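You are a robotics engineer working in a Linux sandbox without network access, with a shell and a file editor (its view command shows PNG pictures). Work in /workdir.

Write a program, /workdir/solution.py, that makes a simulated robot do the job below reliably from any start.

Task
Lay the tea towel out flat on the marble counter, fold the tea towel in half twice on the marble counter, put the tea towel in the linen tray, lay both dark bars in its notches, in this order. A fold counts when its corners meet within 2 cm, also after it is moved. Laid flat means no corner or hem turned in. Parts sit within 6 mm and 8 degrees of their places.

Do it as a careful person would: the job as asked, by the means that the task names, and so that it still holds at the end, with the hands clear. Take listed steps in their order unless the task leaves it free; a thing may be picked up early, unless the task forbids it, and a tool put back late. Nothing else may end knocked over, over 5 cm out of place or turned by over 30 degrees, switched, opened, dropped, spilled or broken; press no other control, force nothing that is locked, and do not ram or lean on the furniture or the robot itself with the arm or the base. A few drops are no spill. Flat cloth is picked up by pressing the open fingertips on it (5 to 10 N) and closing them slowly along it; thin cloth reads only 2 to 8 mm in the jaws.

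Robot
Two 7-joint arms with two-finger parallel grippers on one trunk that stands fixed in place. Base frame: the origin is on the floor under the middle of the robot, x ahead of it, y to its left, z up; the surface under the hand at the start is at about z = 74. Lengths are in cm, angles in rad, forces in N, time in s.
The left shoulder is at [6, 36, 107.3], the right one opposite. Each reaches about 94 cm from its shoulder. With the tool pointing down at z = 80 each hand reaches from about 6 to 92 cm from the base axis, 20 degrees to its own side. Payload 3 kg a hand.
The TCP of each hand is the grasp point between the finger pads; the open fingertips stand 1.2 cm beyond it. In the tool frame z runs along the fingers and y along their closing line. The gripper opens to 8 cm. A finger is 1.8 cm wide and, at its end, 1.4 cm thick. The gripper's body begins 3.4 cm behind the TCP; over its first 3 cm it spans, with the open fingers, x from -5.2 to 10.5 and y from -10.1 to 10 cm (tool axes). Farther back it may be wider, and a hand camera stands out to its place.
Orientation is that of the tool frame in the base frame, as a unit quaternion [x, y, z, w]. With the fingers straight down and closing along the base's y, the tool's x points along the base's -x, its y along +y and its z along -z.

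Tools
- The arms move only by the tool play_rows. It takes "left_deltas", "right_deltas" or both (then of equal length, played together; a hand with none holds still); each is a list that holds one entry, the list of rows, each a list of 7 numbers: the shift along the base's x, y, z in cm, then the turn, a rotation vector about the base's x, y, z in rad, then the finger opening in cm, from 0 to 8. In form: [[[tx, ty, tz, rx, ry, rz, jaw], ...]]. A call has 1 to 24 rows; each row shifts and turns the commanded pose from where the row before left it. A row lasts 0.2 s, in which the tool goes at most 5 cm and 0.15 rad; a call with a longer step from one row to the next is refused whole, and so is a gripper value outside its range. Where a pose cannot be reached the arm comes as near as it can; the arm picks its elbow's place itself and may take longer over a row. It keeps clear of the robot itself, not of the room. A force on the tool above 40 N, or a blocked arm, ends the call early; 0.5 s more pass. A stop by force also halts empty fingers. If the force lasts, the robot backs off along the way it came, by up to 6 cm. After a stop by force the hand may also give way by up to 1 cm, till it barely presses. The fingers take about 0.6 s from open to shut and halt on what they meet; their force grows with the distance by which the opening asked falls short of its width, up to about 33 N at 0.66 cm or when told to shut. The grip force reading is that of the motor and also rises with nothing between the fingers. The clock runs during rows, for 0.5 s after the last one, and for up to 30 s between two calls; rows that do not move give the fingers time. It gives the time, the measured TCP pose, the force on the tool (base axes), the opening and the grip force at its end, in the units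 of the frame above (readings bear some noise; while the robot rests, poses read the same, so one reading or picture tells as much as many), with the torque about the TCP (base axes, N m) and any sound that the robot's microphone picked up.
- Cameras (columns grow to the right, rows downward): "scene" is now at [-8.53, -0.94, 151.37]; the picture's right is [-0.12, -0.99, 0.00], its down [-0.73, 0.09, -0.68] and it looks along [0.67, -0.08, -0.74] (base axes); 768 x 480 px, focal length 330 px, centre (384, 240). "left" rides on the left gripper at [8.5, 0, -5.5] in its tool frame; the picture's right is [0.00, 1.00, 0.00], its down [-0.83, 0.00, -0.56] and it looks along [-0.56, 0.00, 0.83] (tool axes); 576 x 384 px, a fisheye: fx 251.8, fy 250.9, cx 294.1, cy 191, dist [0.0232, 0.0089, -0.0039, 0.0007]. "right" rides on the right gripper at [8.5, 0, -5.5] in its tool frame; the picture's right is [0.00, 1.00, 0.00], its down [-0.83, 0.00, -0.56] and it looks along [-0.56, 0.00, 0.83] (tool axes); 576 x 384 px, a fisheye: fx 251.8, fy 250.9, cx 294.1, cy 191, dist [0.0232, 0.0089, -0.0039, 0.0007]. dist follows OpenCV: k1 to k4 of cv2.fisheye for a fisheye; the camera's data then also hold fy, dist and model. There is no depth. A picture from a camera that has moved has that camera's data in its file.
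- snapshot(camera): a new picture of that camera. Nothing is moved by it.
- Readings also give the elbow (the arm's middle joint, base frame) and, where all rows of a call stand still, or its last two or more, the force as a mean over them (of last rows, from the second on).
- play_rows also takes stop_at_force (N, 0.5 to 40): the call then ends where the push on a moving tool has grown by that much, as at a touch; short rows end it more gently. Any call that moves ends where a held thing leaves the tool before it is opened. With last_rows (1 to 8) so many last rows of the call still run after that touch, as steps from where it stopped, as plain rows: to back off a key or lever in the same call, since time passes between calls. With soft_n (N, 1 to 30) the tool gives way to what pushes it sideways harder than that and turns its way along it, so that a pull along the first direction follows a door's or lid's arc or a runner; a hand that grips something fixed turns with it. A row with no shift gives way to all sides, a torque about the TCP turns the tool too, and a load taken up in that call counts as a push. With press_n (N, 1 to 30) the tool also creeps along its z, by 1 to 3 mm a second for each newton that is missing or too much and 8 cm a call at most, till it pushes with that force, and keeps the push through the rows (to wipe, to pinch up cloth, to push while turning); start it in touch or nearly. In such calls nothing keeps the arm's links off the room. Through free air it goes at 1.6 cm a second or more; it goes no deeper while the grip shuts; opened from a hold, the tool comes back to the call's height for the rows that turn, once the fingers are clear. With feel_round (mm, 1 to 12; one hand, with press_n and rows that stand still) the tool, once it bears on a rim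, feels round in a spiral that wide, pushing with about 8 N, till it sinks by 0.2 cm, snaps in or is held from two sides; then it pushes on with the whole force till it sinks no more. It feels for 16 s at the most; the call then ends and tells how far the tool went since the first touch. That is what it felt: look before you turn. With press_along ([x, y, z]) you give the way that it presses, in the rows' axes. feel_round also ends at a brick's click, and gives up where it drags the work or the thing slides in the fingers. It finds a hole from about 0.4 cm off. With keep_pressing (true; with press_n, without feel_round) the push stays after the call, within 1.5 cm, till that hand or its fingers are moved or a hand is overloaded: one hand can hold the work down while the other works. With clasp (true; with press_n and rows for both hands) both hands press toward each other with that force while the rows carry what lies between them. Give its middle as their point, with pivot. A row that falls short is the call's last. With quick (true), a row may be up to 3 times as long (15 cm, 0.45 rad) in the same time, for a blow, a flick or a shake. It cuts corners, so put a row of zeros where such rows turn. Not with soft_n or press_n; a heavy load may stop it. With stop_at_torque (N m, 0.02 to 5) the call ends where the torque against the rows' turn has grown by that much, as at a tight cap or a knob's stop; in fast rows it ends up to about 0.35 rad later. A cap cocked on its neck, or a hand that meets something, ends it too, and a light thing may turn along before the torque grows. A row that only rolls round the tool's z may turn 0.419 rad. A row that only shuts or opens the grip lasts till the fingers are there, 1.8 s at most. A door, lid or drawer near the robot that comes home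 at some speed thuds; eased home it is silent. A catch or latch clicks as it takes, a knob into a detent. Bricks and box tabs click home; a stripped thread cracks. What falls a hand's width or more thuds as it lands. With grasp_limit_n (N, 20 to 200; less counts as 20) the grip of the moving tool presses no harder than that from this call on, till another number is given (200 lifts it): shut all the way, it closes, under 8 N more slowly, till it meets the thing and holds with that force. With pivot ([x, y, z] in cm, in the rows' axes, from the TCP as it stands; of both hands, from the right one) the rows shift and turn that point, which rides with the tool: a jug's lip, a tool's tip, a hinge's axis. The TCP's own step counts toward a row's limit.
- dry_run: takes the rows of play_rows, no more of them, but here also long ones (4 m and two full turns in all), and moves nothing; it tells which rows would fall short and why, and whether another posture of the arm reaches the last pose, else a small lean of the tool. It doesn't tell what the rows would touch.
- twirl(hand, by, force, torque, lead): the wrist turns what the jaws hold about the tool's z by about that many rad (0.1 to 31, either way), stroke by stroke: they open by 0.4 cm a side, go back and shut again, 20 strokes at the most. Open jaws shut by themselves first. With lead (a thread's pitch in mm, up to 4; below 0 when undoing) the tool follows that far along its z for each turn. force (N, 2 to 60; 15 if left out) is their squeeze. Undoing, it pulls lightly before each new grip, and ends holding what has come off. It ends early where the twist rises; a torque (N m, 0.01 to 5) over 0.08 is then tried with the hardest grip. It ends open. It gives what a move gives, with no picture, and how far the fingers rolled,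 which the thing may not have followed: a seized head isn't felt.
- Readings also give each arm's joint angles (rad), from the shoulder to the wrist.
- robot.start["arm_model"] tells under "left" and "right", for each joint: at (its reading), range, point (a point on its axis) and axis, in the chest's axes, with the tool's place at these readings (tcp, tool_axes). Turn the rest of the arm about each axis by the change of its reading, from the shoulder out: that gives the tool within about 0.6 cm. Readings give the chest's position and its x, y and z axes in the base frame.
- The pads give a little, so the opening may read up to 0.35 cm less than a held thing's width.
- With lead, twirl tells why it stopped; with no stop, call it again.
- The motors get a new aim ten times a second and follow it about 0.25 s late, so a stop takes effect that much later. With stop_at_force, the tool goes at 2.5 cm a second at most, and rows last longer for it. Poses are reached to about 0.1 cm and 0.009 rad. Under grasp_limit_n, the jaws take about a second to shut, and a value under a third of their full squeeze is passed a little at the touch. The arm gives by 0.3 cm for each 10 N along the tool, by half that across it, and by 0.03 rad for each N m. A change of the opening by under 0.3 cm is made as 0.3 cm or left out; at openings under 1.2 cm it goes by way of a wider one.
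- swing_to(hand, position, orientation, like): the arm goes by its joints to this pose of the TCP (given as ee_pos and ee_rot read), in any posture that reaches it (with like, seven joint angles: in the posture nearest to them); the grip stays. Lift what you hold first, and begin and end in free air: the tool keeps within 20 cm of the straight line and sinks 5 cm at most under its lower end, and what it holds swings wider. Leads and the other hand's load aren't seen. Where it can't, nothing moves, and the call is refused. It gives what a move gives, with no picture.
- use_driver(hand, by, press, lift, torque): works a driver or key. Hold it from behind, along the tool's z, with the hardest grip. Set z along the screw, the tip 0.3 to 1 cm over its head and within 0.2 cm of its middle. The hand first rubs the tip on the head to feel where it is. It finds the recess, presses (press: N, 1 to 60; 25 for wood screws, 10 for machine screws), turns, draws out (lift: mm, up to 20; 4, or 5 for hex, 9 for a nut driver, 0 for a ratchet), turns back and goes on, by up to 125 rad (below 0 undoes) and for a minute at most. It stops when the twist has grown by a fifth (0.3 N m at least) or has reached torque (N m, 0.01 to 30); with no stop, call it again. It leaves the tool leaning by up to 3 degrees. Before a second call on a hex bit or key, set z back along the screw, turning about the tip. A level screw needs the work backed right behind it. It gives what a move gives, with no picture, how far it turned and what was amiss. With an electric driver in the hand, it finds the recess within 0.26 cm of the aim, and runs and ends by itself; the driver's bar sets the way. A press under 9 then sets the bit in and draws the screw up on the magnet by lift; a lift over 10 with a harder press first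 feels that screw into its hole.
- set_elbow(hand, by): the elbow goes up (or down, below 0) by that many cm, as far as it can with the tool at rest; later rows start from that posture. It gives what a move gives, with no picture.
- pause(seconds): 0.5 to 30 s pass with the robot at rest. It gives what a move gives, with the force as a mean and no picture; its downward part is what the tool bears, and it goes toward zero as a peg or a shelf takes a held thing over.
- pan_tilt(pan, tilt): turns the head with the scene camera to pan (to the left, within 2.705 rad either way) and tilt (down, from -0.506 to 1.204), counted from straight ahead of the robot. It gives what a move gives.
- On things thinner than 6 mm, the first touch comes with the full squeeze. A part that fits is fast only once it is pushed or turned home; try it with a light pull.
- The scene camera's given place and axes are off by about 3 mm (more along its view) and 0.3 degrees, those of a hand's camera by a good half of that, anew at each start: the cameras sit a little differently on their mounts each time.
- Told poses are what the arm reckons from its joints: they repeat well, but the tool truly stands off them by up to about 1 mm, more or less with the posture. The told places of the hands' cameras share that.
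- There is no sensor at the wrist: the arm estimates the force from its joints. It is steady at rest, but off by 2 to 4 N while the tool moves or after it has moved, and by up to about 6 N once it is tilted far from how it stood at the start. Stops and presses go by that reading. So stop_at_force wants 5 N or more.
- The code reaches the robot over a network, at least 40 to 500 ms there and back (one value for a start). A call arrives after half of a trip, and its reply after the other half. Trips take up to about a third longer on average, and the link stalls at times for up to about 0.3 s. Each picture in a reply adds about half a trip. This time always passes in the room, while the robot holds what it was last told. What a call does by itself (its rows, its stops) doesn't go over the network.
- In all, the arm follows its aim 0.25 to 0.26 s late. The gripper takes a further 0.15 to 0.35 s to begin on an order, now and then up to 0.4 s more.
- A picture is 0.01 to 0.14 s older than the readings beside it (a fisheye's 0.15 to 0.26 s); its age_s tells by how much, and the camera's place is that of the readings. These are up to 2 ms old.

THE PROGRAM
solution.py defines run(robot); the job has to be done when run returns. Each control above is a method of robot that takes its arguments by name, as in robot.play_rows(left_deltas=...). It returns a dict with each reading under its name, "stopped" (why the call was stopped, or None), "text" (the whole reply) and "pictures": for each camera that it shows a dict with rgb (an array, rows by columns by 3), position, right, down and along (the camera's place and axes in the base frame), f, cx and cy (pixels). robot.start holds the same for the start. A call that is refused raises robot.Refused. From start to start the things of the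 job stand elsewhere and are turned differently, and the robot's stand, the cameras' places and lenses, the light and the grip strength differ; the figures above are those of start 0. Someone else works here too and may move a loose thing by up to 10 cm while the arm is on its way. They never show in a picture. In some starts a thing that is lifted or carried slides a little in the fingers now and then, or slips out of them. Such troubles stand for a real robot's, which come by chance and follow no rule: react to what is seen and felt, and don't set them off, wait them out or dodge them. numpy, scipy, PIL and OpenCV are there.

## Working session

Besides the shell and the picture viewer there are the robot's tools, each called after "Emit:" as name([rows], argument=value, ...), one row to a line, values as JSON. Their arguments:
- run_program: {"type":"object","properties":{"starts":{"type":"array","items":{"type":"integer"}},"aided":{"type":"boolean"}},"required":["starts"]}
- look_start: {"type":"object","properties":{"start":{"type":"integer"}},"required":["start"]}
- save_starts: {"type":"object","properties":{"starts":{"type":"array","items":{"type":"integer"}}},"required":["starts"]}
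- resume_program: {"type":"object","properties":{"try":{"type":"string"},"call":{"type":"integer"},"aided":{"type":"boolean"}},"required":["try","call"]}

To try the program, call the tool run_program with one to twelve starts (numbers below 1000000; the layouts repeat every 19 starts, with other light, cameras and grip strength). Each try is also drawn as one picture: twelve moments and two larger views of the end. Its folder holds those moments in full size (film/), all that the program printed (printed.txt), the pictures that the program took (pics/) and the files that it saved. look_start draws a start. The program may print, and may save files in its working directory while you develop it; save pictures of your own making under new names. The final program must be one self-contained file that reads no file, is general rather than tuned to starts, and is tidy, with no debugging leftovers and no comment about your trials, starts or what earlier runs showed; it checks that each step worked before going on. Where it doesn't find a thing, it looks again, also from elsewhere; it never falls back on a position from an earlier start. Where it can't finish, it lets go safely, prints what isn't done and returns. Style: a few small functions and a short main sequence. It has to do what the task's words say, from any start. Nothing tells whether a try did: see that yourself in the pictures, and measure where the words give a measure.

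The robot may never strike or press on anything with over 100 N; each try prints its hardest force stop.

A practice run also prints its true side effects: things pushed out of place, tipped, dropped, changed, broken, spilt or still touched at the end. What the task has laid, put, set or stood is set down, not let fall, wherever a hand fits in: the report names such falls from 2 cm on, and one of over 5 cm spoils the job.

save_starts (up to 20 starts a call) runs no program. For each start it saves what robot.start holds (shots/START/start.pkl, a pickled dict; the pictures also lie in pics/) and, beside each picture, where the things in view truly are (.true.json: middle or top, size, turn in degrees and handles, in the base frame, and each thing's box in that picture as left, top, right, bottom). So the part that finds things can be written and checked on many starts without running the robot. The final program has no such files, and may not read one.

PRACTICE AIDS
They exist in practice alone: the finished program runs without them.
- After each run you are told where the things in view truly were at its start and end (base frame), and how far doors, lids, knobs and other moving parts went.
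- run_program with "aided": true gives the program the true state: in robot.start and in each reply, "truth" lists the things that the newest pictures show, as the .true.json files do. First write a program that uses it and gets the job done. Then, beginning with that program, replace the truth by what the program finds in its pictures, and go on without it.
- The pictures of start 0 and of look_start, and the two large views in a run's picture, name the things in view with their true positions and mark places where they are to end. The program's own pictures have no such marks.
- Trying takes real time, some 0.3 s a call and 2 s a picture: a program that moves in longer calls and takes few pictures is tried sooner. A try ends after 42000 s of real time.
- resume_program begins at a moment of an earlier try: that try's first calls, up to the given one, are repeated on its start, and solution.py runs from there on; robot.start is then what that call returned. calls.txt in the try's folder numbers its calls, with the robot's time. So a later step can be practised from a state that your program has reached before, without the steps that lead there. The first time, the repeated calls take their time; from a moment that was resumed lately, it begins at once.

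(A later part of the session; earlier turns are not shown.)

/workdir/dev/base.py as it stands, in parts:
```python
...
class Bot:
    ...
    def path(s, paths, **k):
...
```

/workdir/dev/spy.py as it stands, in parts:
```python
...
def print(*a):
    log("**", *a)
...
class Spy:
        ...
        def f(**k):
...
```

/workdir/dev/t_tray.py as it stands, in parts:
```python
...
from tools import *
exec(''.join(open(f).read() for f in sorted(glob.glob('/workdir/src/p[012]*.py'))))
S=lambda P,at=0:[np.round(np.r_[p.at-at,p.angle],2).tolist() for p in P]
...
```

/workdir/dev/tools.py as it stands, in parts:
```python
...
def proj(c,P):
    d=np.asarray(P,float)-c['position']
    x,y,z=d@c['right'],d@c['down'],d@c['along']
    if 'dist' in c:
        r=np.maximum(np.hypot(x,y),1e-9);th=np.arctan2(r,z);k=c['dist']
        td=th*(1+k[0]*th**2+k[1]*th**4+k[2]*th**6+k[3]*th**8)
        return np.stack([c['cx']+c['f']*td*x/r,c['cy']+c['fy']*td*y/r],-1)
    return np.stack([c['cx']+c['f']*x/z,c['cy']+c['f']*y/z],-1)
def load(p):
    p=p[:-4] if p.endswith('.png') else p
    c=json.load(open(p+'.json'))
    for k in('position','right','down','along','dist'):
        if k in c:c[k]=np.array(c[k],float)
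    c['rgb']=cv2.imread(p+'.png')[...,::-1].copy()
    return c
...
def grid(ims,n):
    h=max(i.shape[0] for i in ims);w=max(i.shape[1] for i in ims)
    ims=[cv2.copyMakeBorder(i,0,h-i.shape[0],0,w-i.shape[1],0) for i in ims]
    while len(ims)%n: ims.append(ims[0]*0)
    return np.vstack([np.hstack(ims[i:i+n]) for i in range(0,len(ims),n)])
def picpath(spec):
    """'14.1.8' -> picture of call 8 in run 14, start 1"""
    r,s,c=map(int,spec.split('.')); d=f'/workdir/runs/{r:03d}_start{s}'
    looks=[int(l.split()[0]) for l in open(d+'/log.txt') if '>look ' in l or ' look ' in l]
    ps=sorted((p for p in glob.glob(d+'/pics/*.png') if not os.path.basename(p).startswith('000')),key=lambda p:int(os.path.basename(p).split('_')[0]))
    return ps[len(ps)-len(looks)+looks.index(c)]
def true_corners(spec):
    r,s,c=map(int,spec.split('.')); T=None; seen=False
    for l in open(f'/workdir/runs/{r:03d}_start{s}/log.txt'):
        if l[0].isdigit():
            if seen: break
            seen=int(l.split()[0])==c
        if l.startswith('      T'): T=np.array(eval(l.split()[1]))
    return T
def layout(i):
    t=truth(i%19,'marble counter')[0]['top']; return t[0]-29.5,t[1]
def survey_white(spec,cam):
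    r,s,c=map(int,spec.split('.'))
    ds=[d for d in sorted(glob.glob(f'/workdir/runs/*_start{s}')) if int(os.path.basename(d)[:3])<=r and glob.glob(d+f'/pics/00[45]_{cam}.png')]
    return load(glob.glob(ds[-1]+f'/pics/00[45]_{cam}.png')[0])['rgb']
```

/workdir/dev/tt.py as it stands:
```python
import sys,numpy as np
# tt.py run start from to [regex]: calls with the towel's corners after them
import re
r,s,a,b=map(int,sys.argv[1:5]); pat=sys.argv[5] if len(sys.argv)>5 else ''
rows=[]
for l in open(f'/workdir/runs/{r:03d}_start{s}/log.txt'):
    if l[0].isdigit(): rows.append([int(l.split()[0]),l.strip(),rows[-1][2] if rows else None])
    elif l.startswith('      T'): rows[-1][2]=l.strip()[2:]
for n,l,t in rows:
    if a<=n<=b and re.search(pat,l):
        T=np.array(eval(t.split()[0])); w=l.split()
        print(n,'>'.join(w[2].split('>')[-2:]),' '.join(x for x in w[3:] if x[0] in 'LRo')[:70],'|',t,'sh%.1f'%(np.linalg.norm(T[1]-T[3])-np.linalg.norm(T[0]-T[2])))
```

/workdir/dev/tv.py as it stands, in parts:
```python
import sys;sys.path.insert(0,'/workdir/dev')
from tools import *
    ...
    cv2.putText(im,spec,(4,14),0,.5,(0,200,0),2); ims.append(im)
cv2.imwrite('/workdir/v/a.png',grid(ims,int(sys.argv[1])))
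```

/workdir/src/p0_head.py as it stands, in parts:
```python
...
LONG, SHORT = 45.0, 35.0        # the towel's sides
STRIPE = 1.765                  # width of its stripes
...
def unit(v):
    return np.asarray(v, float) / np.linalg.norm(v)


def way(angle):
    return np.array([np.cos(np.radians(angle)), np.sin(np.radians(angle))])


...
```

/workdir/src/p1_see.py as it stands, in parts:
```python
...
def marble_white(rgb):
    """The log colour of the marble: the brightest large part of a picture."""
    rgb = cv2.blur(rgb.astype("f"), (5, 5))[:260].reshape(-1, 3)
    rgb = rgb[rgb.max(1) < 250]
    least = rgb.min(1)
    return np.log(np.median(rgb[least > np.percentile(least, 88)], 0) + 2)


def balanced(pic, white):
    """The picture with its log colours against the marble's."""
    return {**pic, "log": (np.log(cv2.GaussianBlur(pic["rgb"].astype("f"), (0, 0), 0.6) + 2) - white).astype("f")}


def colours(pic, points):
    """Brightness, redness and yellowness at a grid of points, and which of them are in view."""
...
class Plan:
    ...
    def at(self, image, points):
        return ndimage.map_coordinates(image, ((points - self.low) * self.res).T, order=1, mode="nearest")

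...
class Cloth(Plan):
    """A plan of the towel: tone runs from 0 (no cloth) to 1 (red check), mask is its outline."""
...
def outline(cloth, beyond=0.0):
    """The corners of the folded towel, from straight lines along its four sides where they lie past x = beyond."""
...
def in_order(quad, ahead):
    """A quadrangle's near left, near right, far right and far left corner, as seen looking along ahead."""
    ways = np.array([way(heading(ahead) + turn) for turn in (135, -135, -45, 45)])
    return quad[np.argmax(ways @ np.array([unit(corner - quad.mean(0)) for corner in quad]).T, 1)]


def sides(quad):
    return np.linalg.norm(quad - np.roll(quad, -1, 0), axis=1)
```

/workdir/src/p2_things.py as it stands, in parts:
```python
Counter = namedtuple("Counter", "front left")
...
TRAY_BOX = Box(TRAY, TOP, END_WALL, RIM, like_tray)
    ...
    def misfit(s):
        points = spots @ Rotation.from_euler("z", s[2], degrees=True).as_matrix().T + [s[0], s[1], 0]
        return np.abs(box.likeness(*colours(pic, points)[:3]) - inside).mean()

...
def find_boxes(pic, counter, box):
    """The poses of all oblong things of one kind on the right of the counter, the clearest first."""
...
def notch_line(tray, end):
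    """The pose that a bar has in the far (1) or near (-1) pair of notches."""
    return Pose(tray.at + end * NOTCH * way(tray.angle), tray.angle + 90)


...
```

```bash
cd /workdir; cp -r src old/src_1130; cat >> src/p1_see.py <<'EOF'


Sheet = namedtuple("Sheet", "at flaw")


def whole_pattern(p, q, reds):
    """The tone at p along the towel's length and q along its width from its middle."""
    a, b = [0.5 + (0.5 - red) * np.tanh(2.7 * np.sin(np.pi * s / STRIPE)) for s, red in zip((p, q), reds)]
    inside = (1 + np.tanh((LONG / 2 - np.abs(p)) / 0.2)) * (1 + np.tanh((SHORT / 2 - np.abs(q)) / 0.2)) / 4
    return inside * np.minimum(0.22 + 0.3 * (a + b) + 0.4 * a * b, 1)


def fit_sheet(cloth, front):
    """Bend the whole check pattern on to the spread towel.

    Gives the places of its points, counted from the middle to the left and to the back, and the worst local misfit.
    """
    near_left, near_right, far_right, far_left = in_order(outline(cloth), way(0))
    back = unit(far_left + far_right - near_left - near_right)
    p, q = np.mgrid[-23.2:23.3:0.4, -18.2:18.3:0.4]
    terms = lambda p, q: np.polynomial.legendre.legvander2d(np.divide(p, LONG / 2), np.divide(q, SHORT / 2), (6, 5))
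    basis, orders = terms(p, q).reshape(p.size, -1), np.add.outer(range(7), range(6)).ravel()
    guess = (far_left + far_right) / 2 + np.outer(p / LONG, far_left - far_right) + np.outer(q - SHORT / 2, back)

    def refine(shape, model, order, blur):
        tone = cv2.GaussianBlur(cloth.tone, (0, 0), blur * cloth.res)
        slopes, stiffness = np.gradient(tone, 1 / cloth.res), np.tile(np.where(orders > order, 1e6, 1 + orders ** 2 / 4), 2)
        for _ in range(12):
            spots = basis @ shape
            on_top = spots[:, 0] > front + 0.6
            error = (ndimage.gaussian_filter(model, blur / 0.4).ravel() - cloth.at(tone, spots)) * on_top
            slope = np.hstack([basis * (cloth.at(s, spots) * on_top)[:, None] for s in slopes])
            shape = shape + np.linalg.solve(slope.T @ slope + np.diag(stiffness), slope.T @ error).reshape(2, -1).T
        return error.std(), shape, model, error.reshape(p.shape)

    start = np.linalg.lstsq(basis, guess, rcond=None)[0]
    fit = min((refine(start, whole_pattern(p, q, reds), 2, 0.5) for reds in product((0, 1), repeat=2)), key=lambda f: f[0])
    for order, blur in ((4, 0.5), (11, 0.2)):
        fit = refine(fit[1], fit[2], order, blur)
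    fit_sheet.debug = fit[3], basis @ fit[1]
    return Sheet(lambda p, q: (terms(p, q) @ fit[1]).squeeze(), np.sqrt(ndimage.gaussian_filter(fit[3] ** 2, 1.5).max()))
EOF
cat > dev/t_sheet.py <<'EOF'
import sys,time;sys.path.insert(0,'/workdir/dev')
from tools import *
exec(''.join(open(f).read() for f in sorted(glob.glob('/workdir/src/p[012]*.py'))))
ims=[]
for spec in sys.argv[2:]:
    s=int(spec.split('.')[1]); F,cy=layout(s); path=picpath(spec); c=load(path); pic=balanced(c,marble_white(survey_white(spec,path[:-4].split('_')[-1])))
    cloth=Cloth(pic,Counter(F,cy+50.5)); t=time.time()
    try: sh=fit_sheet(cloth,F)
    except Trouble as e: print(spec,e); continue
    q=sh.at([22.5,-22.5,-22.5,22.5],[-17.5,-17.5,17.5,17.5]); T=true_corners(spec)
    err,spots=fit_sheet.debug; m=np.sqrt(ndimage.gaussian_filter(err**2,1.5)); i,j=np.unravel_index(m.argmax(),m.shape)
    print(spec,f'{time.time()-t:.1f}s flaw {sh.flaw:.2f} at {i*.4-23.2:.0f},{j*.4-18.2:.0f} std {err.std():.3f}',sides(q).round(1),[round(float(np.linalg.norm(T[:,:2]-x,axis=1).min()),1) for x in q],T[:,2])
    uv=proj(c,np.c_[spots,np.full(len(spots),74.1)]).astype('f').reshape(*err.shape,2)
    uv=cv2.resize(uv,None,fx=3,fy=3); a=cv2.remap(c['rgb'][...,::-1].copy(),uv[...,0],uv[...,1],cv2.INTER_CUBIC); a=np.clip(a*(200/np.percentile(a,80)),0,255).astype('u1')
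    a[...,0]=np.maximum(a[...,0],cv2.resize(np.clip((m-.14)*2500,0,255).astype('u1'),None,fx=3,fy=3))
    a=np.ascontiguousarray(a.transpose(1,0,2)[::-1,::-1]); cv2.putText(a,spec,(40,60),0,.6,(0,120,0),2); ims.append(a)
cv2.imwrite('/workdir/v/a.png',grid(ims,int(sys.argv[1])))
EOF
python dev/t_sheet.py 4 42.0.49 42.10.49 42.13.49 42.14.49 42.2.49 42.11.49 42.4.55 42.4.79 42.9.68 42.14.92 42.1.134 16.10.57
```

```text
42.0.49 0.5s flaw 0.37 at 20,-17 std 0.057 [45.8 35.1 45.6 32.7] [0.6, 1.0, 1.1, 0.2] [74.1 74.2 75.  74.1]
42.10.49 0.4s flaw 0.38 at 20,-17 std 0.058 [43.9 34.8 45.5 34.5] [1.5, 0.3, 0.5, 0.4] [74.1 74.3 74.4 74.1]
42.13.49 0.4s flaw 0.37 at 20,-17 std 0.071 [44.3 34.  43.3 33.4] [0.9, 0.6, 1.7, 0.1] [74.1 74.6 74.1 74.5]
42.14.49 0.4s flaw 0.12 at -20,-15 std 0.045 [45.1 35.5 45.5 34.7] [0.7, 0.8, 0.9, 0.2] [74.1 74.  75.  74.3]
42.2.49 0.4s flaw 0.17 at -15,11 std 0.055 [45.8 35.2 45.6 35.1] [0.9, 0.8, 0.8, 0.7] [74.1 74.1 74.9 74.2]
42.11.49 0.5s flaw 0.18 at 20,14 std 0.054 [45.7 35.  44.9 33.2] [0.6, 0.9, 0.2, 2.8] [74.5 74.8 74.5 74.1]
42.4.55 0.5s flaw 0.14 at -21,-15 std 0.046 [44.6 34.2 44.7 35.2] [0.7, 0.8, 0.3, 0.2] [74.2 74.1 74.1 74.1]
42.4.79 0.5s flaw 0.14 at -22,15 std 0.044 [45.  34.9 44.8 35.7] [0.8, 0.5, 0.3, 0.3] [74.  74.1 74.1 74.1]
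42.9.68 0.5s flaw 0.16 at 16,15 std 0.045 [44.4 35.9 44.8 34.5] [4.1, 4.6, 0.4, 0.8] [69.6 70.6 74.4 74.1]
42.14.92 0.5s flaw 0.44 at 20,-13 std 0.073 [47.6 36.1 45.6 32. ] [2.2, 2.5, 0.4, 0.1] [74.2 74.1 75.  74.2]
42.1.134 0.5s flaw 0.52 at 22,-9 std 0.122 [44.1 33.7 43.4 24.6] [5.7, 1.0, 3.2, 0.9] [75.  77.1 74.1 74.6]
16.10.57 0.5s flaw 0.21 at 13,15 std 0.057 [45.6 35.  45.4 35.1] [0.7, 1.2, 0.2, 0.6] [74.1 75.3 74.1 74.3]
```

View /workdir/v/a.png

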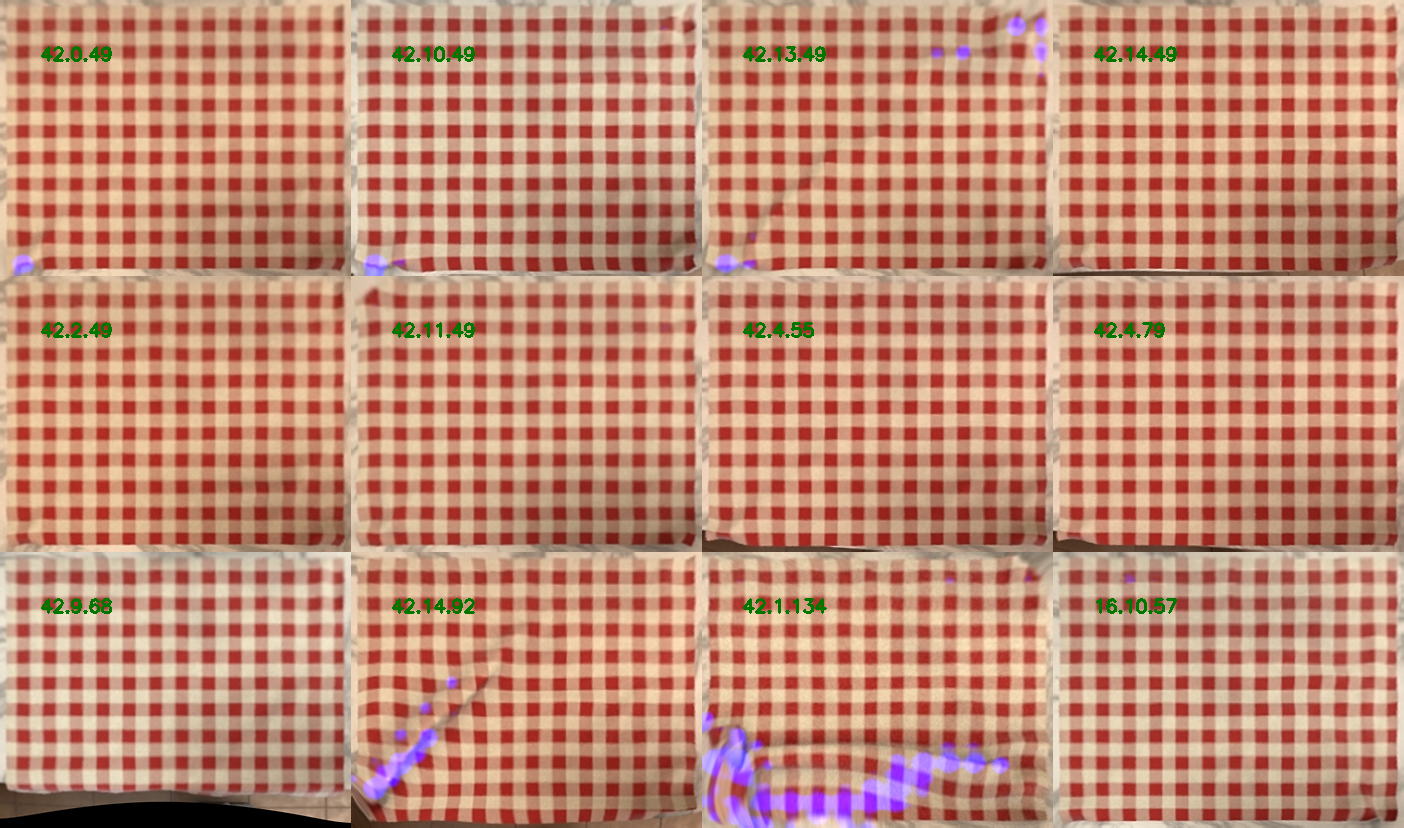

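```bash
cd /workdir; python dev/tt.py 42 11 14 46 'trail>move|diag|lay_flat|slip' | cut -d'|' -f2 | cut -c1-90 | tr '\n' '#' | sed 's/#/\n/g' | awk '{print NR, $1}' ; grep -n -A14 "^def lay_flat" runs/014_start4/solution.py | tail -9; S=""; for d in runs/014_start*; do s=${d##*start}; c=$(awk '/lay_flat/{p=1} p&&/look/{print $1; exit}' $d/log.txt); [ -n "$c" ] && S="$S 14.$s.$c"; done; python dev/t_sheet.py 4 $S
```

```text
1 [[54.7,-20.3,133.3],[54.9,-18.7,97.0],[61.5,-27.7,83.8],[55.7,-19.2,104.9]]
2 [[53.7,34.7,98.0],[53.4,20.7,74.1],[56.1,2.3,74.1],[55.1,31.0,74.1]]
3 [[53.7,34.7,98.1],[53.5,20.8,74.1],[56.3,5.7,82.3],[55.4,30.9,74.1]]
4 [[42.5,33.6,103.6],[38.2,-4.9,84.7],[42.4,-11.9,106.0],[30.2,17.3,78.3]]
5 [[42.5,33.7,103.7],[41.6,-4.9,84.5],[42.4,-12.0,106.0],[44.6,18.1,75.7]]
6 [[68.7,33.6,78.0],[53.0,-4.4,74.4],[69.2,-12.4,81.2],[43.9,17.7,74.9]]
7 [[68.7,33.6,78.0],[53.0,-4.4,74.4],[70.0,-17.0,75.5],[43.9,17.7,74.9]]
8 [[68.7,33.6,78.0],[53.0,-4.4,74.4],[70.0,-17.0,75.4],[43.9,17.7,74.9]]
9 [[68.9,33.7,81.1],[55.7,-4.0,83.8],[69.8,-17.0,75.4],[43.9,17.7,74.9]]
10 [[54.9,27.2,112.2],[54.1,-9.6,115.4],[50.2,-15.4,81.7],[51.1,25.9,82.9]]
11 [[53.7,30.0,111.8],[53.9,-12.7,115.3],[51.9,-14.1,81.2],[53.1,29.4,83.1]]
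12 [[79.2,30.1,107.4],[79.0,-12.6,110.7],[80.1,-13.4,76.5],[79.1,28.6,78.6]]
13 [[79.1,30.1,107.3],[79.0,-12.7,110.7],[78.3,-13.8,76.4],[77.6,28.8,78.6]]
14 [[44.2,30.1,75.2],[44.0,-12.7,76.6],[76.5,-15.0,74.5],[72.8,27.6,74.1]]
15 [[44.6,30.3,75.1],[43.4,-12.9,76.6],[76.4,-15.0,74.5],[72.8,27.6,74.1]]
16 [[41.6,30.4,74.5],[41.4,-13.8,74.7],[76.4,-15.0,74.5],[72.8,27.6,74.1]]
17 [[41.6,30.4,74.5],[41.4,-13.8,74.8],[76.4,-15.0,74.5],[72.8,27.6,74.1]]
563-        raise Trouble("the hands hold a short hem")
564-    x = site.front + 39
565-    arms.move(step=3, **abreast(site.lane, SPAN, (x, 113, 10), (x, LAY[0], 10)))
566-    arms.rest(1.5)
567-    arms.move(step=LAY[3], **abreast(site.lane, SPAN, (x - LAY[1], LAY[2], 10), (x - 33, 80, 30), (x - 36, 77, 30)))
568-    arms.release(*HANDS)
569-
570-
571-def put_down(arms, site):
14.0.42 0.6s flaw 0.52 at -1,-17 std 0.110 [45.7 29.5 44.9 30.5] [1.6, 5.1, 0.2, 0.4] [74.3 74.2 74.1 74.1]
14.1.66 0.5s flaw 0.34 at -15,17 std 0.065 [44.9 33.  44.3 34.2] [2.0, 0.1, 0.7, 1.4] [74.1 74.1 74.2 74.7]
14.11.34 0.6s flaw 0.32 at 20,-17 std 0.068 [44.6 35.4 44.5 32.2] [1.4, 0.4, 0.2, 0.7] [74.1 74.6 74.1 74.5]
14.13.62 the towel is out of shape
14.14.34 0.6s flaw 0.65 at -8,-6 std 0.240 [38.8 14.3 42.1 28.3] [4.9, 13.4, 1.4, 0.3] [74.1 74.1 74.1 74.7]
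14.3.34 0.6s flaw 0.68 at 23,11 std 0.258 [40.4 17.  21.9 18.1] [4.6, 1.6, 6.9, 11.9] [74.1 74.8 75.6 74.1]
14.4.50 0.6s flaw 0.20 at -15,11 std 0.057 [45.3 34.5 44.4 34.5] [0.1, 1.4, 0.3, 0.4] [74.1 74.1 74.1 74.1]
14.8.34 0.6s flaw 0.65 at -2,-13 std 0.286 [28.5 19.1 13.5 30.6] [7.1, 11.9, 12.4, 3.1] [76.3 74.1 75.2 74.1]
```

View /workdir/v/a.png

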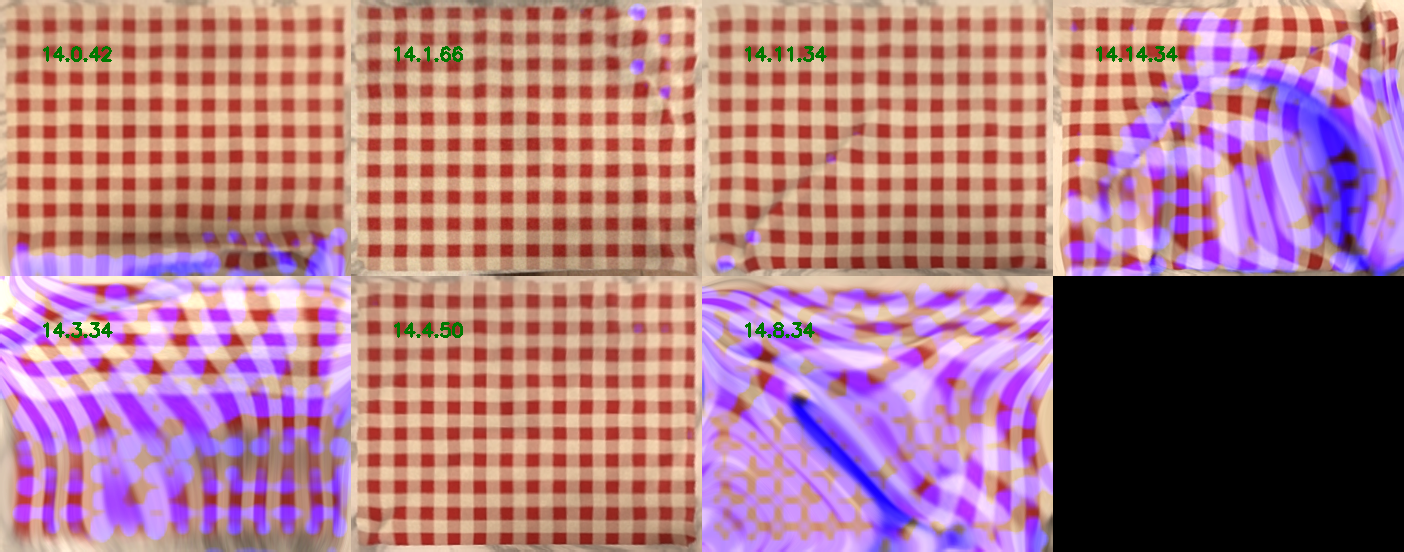

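```bash
cd /workdir; cat > dev/t_sheet2.py <<'EOF'
import sys,time;sys.path.insert(0,'/workdir/dev')
from tools import *
exec(''.join(open(f).read() for f in sorted(glob.glob('/workdir/src/p[012]*.py'))))
for spec in sys.argv[1:]:
    s=int(spec.split('.')[1]); F,cy=layout(s); path=picpath(spec); c=load(path); pic=balanced(c,marble_white(survey_white(spec,path[:-4].split('_')[-1])))
    cloth=Cloth(pic,Counter(F,cy+50.5)); sh=fit_sheet(cloth,F); T=true_corners(spec)
    P,Q=np.array([1,-1,-1,1]),np.array([-1,-1,1,1]); q=sh.at(22.5*P,17.5*Q); T=T[[np.linalg.norm(T[:,:2]-x,axis=1).argmin() for x in q]]
    short=np.linalg.norm(q-sh.at(16.5*P,11.5*Q),axis=1)-8.49
    tips=cloth.at(cv2.GaussianBlur(cloth.tone,(0,0),1.2),sh.at(21.85*P,16.75*Q))
    print(spec,f'{sh.flaw:.2f}','short',short.round(1),'tip',tips.round(2),'q-T',(q-T[:,:2]).round(1).tolist(),'mid',(sh.at([22.5,-22.5],[0,0])-(T[[0,1],:2]+T[[3,2],:2])/2).round(1).tolist())
EOF
python dev/t_sheet2.py 42.0.49 42.10.49 42.13.49 42.14.49 42.2.49 42.2.73 42.11.49 42.11.73 42.4.55 42.4.79 42.9.68 16.10.57 14.4.50 14.1.66 | sed 's/, /,/g'
python - <<'EOF'
import sys;sys.path.insert(0,'/workdir/dev')
from tools import *
exec(''.join(open(f).read() for f in sorted(glob.glob('/workdir/src/p[012]*.py'))))
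np.set_printoptions(linewidth=200,suppress=True)
for spec in ('42.2.171','42.14.181','42.4.176'):
    s=int(spec.split('.')[1]); F,cy=layout(s); pic=balanced(load(picpath(spec)),marble_white(survey_white(spec,'right'))); tray=find_boxes(pic,Counter(F,cy+50.5),TRAY_BOX)[0]
    line=notch_line(tray,1); t=np.array([-13.4,-12.8,-12.4,-12,-11.6,-11,-8,-4,0,4,8,11,11.6,12,12.4,12.8,13.4])
    P=np.dstack([line.at+t[None,:,None]*way(line.angle),np.full((1,len(t)),78.9)]); print(spec); print(np.array(colours(pic,P)[:3])[:,0].round(2))
EOF
```

```text
42.0.49 0.37 short [-0.7  0.   0.5 -0.5] tip [0.29 0.91 0.48 0.18] q-T [[0.5,0.3],[0.2,-0.9],[0.6,-0.9],[-0.1,-0.2]] mid [[-0.6,-0.2],[0.1,-0.8]]
42.10.49 0.38 short [-0.1 -1.  -0.3 -0.3] tip [0.26 0.92 0.4  0.2 ] q-T [[-1.4,0.6],[-0.2,-0.1],[0.3,-0.4],[0.0,0.4]] mid [[-0.7,0.6],[0.0,-1.3]]
42.13.49 0.37 short [-0.6 -0.2 -1.7 -0.4] tip [0.29 0.95 0.39 0.2 ] q-T [[-0.9,0.0],[0.4,-0.5],[1.6,0.5],[0.1,0.0]] mid [[-0.9,-0.1],[1.3,-0.9]]
42.14.49 0.12 short [ 0.3  0.2  0.6 -0.5] tip [0.43 0.34 0.48 0.19] q-T [[0.2,0.7],[-0.7,-0.3],[0.3,-0.8],[0.2,-0.0]] mid [[0.2,0.4],[-0.2,-0.6]]
42.2.49 0.17 short [ 0.2 -0.   0.7 -0. ] tip [0.49 0.92 0.48 0.19] q-T [[0.5,0.7],[0.2,-0.7],[0.6,-0.5],[0.7,0.0]] mid [[0.3,0.3],[-0.1,-0.3]]
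42.2.73 0.16 short [0.2 0.2 0.7 0. ] tip [0.48 0.94 0.48 0.21] q-T [[0.4,0.6],[0.2,-0.7],[0.7,-0.7],[0.8,-0.0]] mid [[0.2,0.3],[0.1,-0.3]]
42.11.49 0.18 short [ 0.1  0.   0.2 -1.2] tip [0.49 0.96 0.45 0.14] q-T [[-0.0,0.6],[0.1,-0.9],[0.0,-0.2],[2.0,2.1]] mid [[1.1,1.4],[-0.0,-0.6]]
42.11.73 0.17 short [ 0.1  0.1  0.1 -1.1] tip [0.48 0.97 0.44 0.15] q-T [[-0.1,0.6],[0.1,-0.5],[-0.1,-0.1],[1.8,2.1]] mid [[1.1,1.3],[-0.0,-0.3]]
42.4.55 0.14 short [ 0.2 -0.5  0.1 -0.5] tip [0.22 0.86 0.45 0.2 ] q-T [[-0.7,-0.3],[0.3,-0.8],[-0.2,0.2],[-0.2,-0.1]] mid [[-0.1,0.2],[-0.5,-0.5]]
42.4.79 0.14 short [ 0.2 -0.1  0.1 -0.4] tip [0.22 0.93 0.46 0.19] q-T [[-0.6,-0.4],[0.2,-0.5],[-0.2,0.2],[-0.0,-0.3]] mid [[-0.1,0.1],[-0.3,-0.2]]
42.9.68 0.16 short [ 0.3  0.3  0.3 -0.7] tip [0.   0.   0.45 0.2 ] q-T [[-4.1,-0.0],[-4.6,-0.1],[-0.1,-0.4],[-0.4,-0.7]] mid [[-2.1,-0.3],[-2.2,-0.3]]
16.10.57 0.21 short [ 0.1 -0.1  0.2  0. ] tip [0.48 0.98 0.42 0.2 ] q-T [[0.3,0.7],[-0.1,-1.2],[-0.0,-0.2],[0.6,0.1]] mid [[-0.0,0.2],[-0.2,-0.8]]
14.4.50 0.20 short [ 0.  -0.3  0.1 -0.4] tip [0.49 0.86 0.43 0.19] q-T [[-0.1,0.0],[0.3,-1.4],[-0.3,-0.1],[0.0,-0.4]] mid [[-0.5,-0.0],[-0.3,-0.9]]
14.1.66 0.34 short [ 0.2 -0.8 -0.6 -0.2] tip [0.19 0.49 0.78 0.47] q-T [[-1.8,0.9],[0.1,-0.0],[-0.6,0.3],[-1.3,-0.1]] mid [[-1.1,-0.0],[-0.4,-0.2]]
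42.2.171
[[-0.26 -0.29 -0.4  -0.81 -1.01 -1.02 -0.94 -1.04 -1.13 -1.06 -1.   -0.97 -0.9  -0.66 -0.51 -0.46 -0.3 ]
 [-0.16 -0.16 -0.09  0.16  0.32  0.35  0.32  0.35  0.39  0.38  0.36  0.36  0.3   0.12  0.03  0.02  0.01]
 [ 0.16  0.15  0.16  0.24  0.28  0.31  0.24  0.28  0.32  0.36  0.32  0.31  0.2   0.06  0.03  0.02  0.02]]
42.14.181
[[-0.13 -0.17 -0.2  -0.29 -0.43 -0.58 -0.75 -0.63 -0.71 -0.68 -0.78 -0.82 -0.69 -0.44 -0.17 -0.1  -0.11]
 [-0.19 -0.18 -0.16 -0.1  -0.01  0.15  0.26  0.29  0.29  0.29  0.3   0.27  0.18  0.08  0.02  0.    0.  ]
 [ 0.17  0.16  0.15  0.16  0.18  0.25  0.31  0.36  0.4   0.38  0.38  0.26  0.11  0.04 -0.   -0.    0.01]]
42.4.176
[[-0.21 -0.23 -0.26 -0.59 -0.78 -0.86 -0.87 -1.03 -1.   -0.87 -1.01 -1.   -0.86 -0.52 -0.29 -0.24 -0.27]
 [-0.18 -0.18 -0.14  0.04  0.17  0.26  0.3   0.46  0.33  0.3   0.35  0.33  0.21  0.05  0.01  0.01  0.02]
 [ 0.16  0.16  0.15  0.21  0.26  0.27  0.2   0.22  0.26  0.23  0.34  0.32  0.14  0.03  0.01  0.    0.01]]
```

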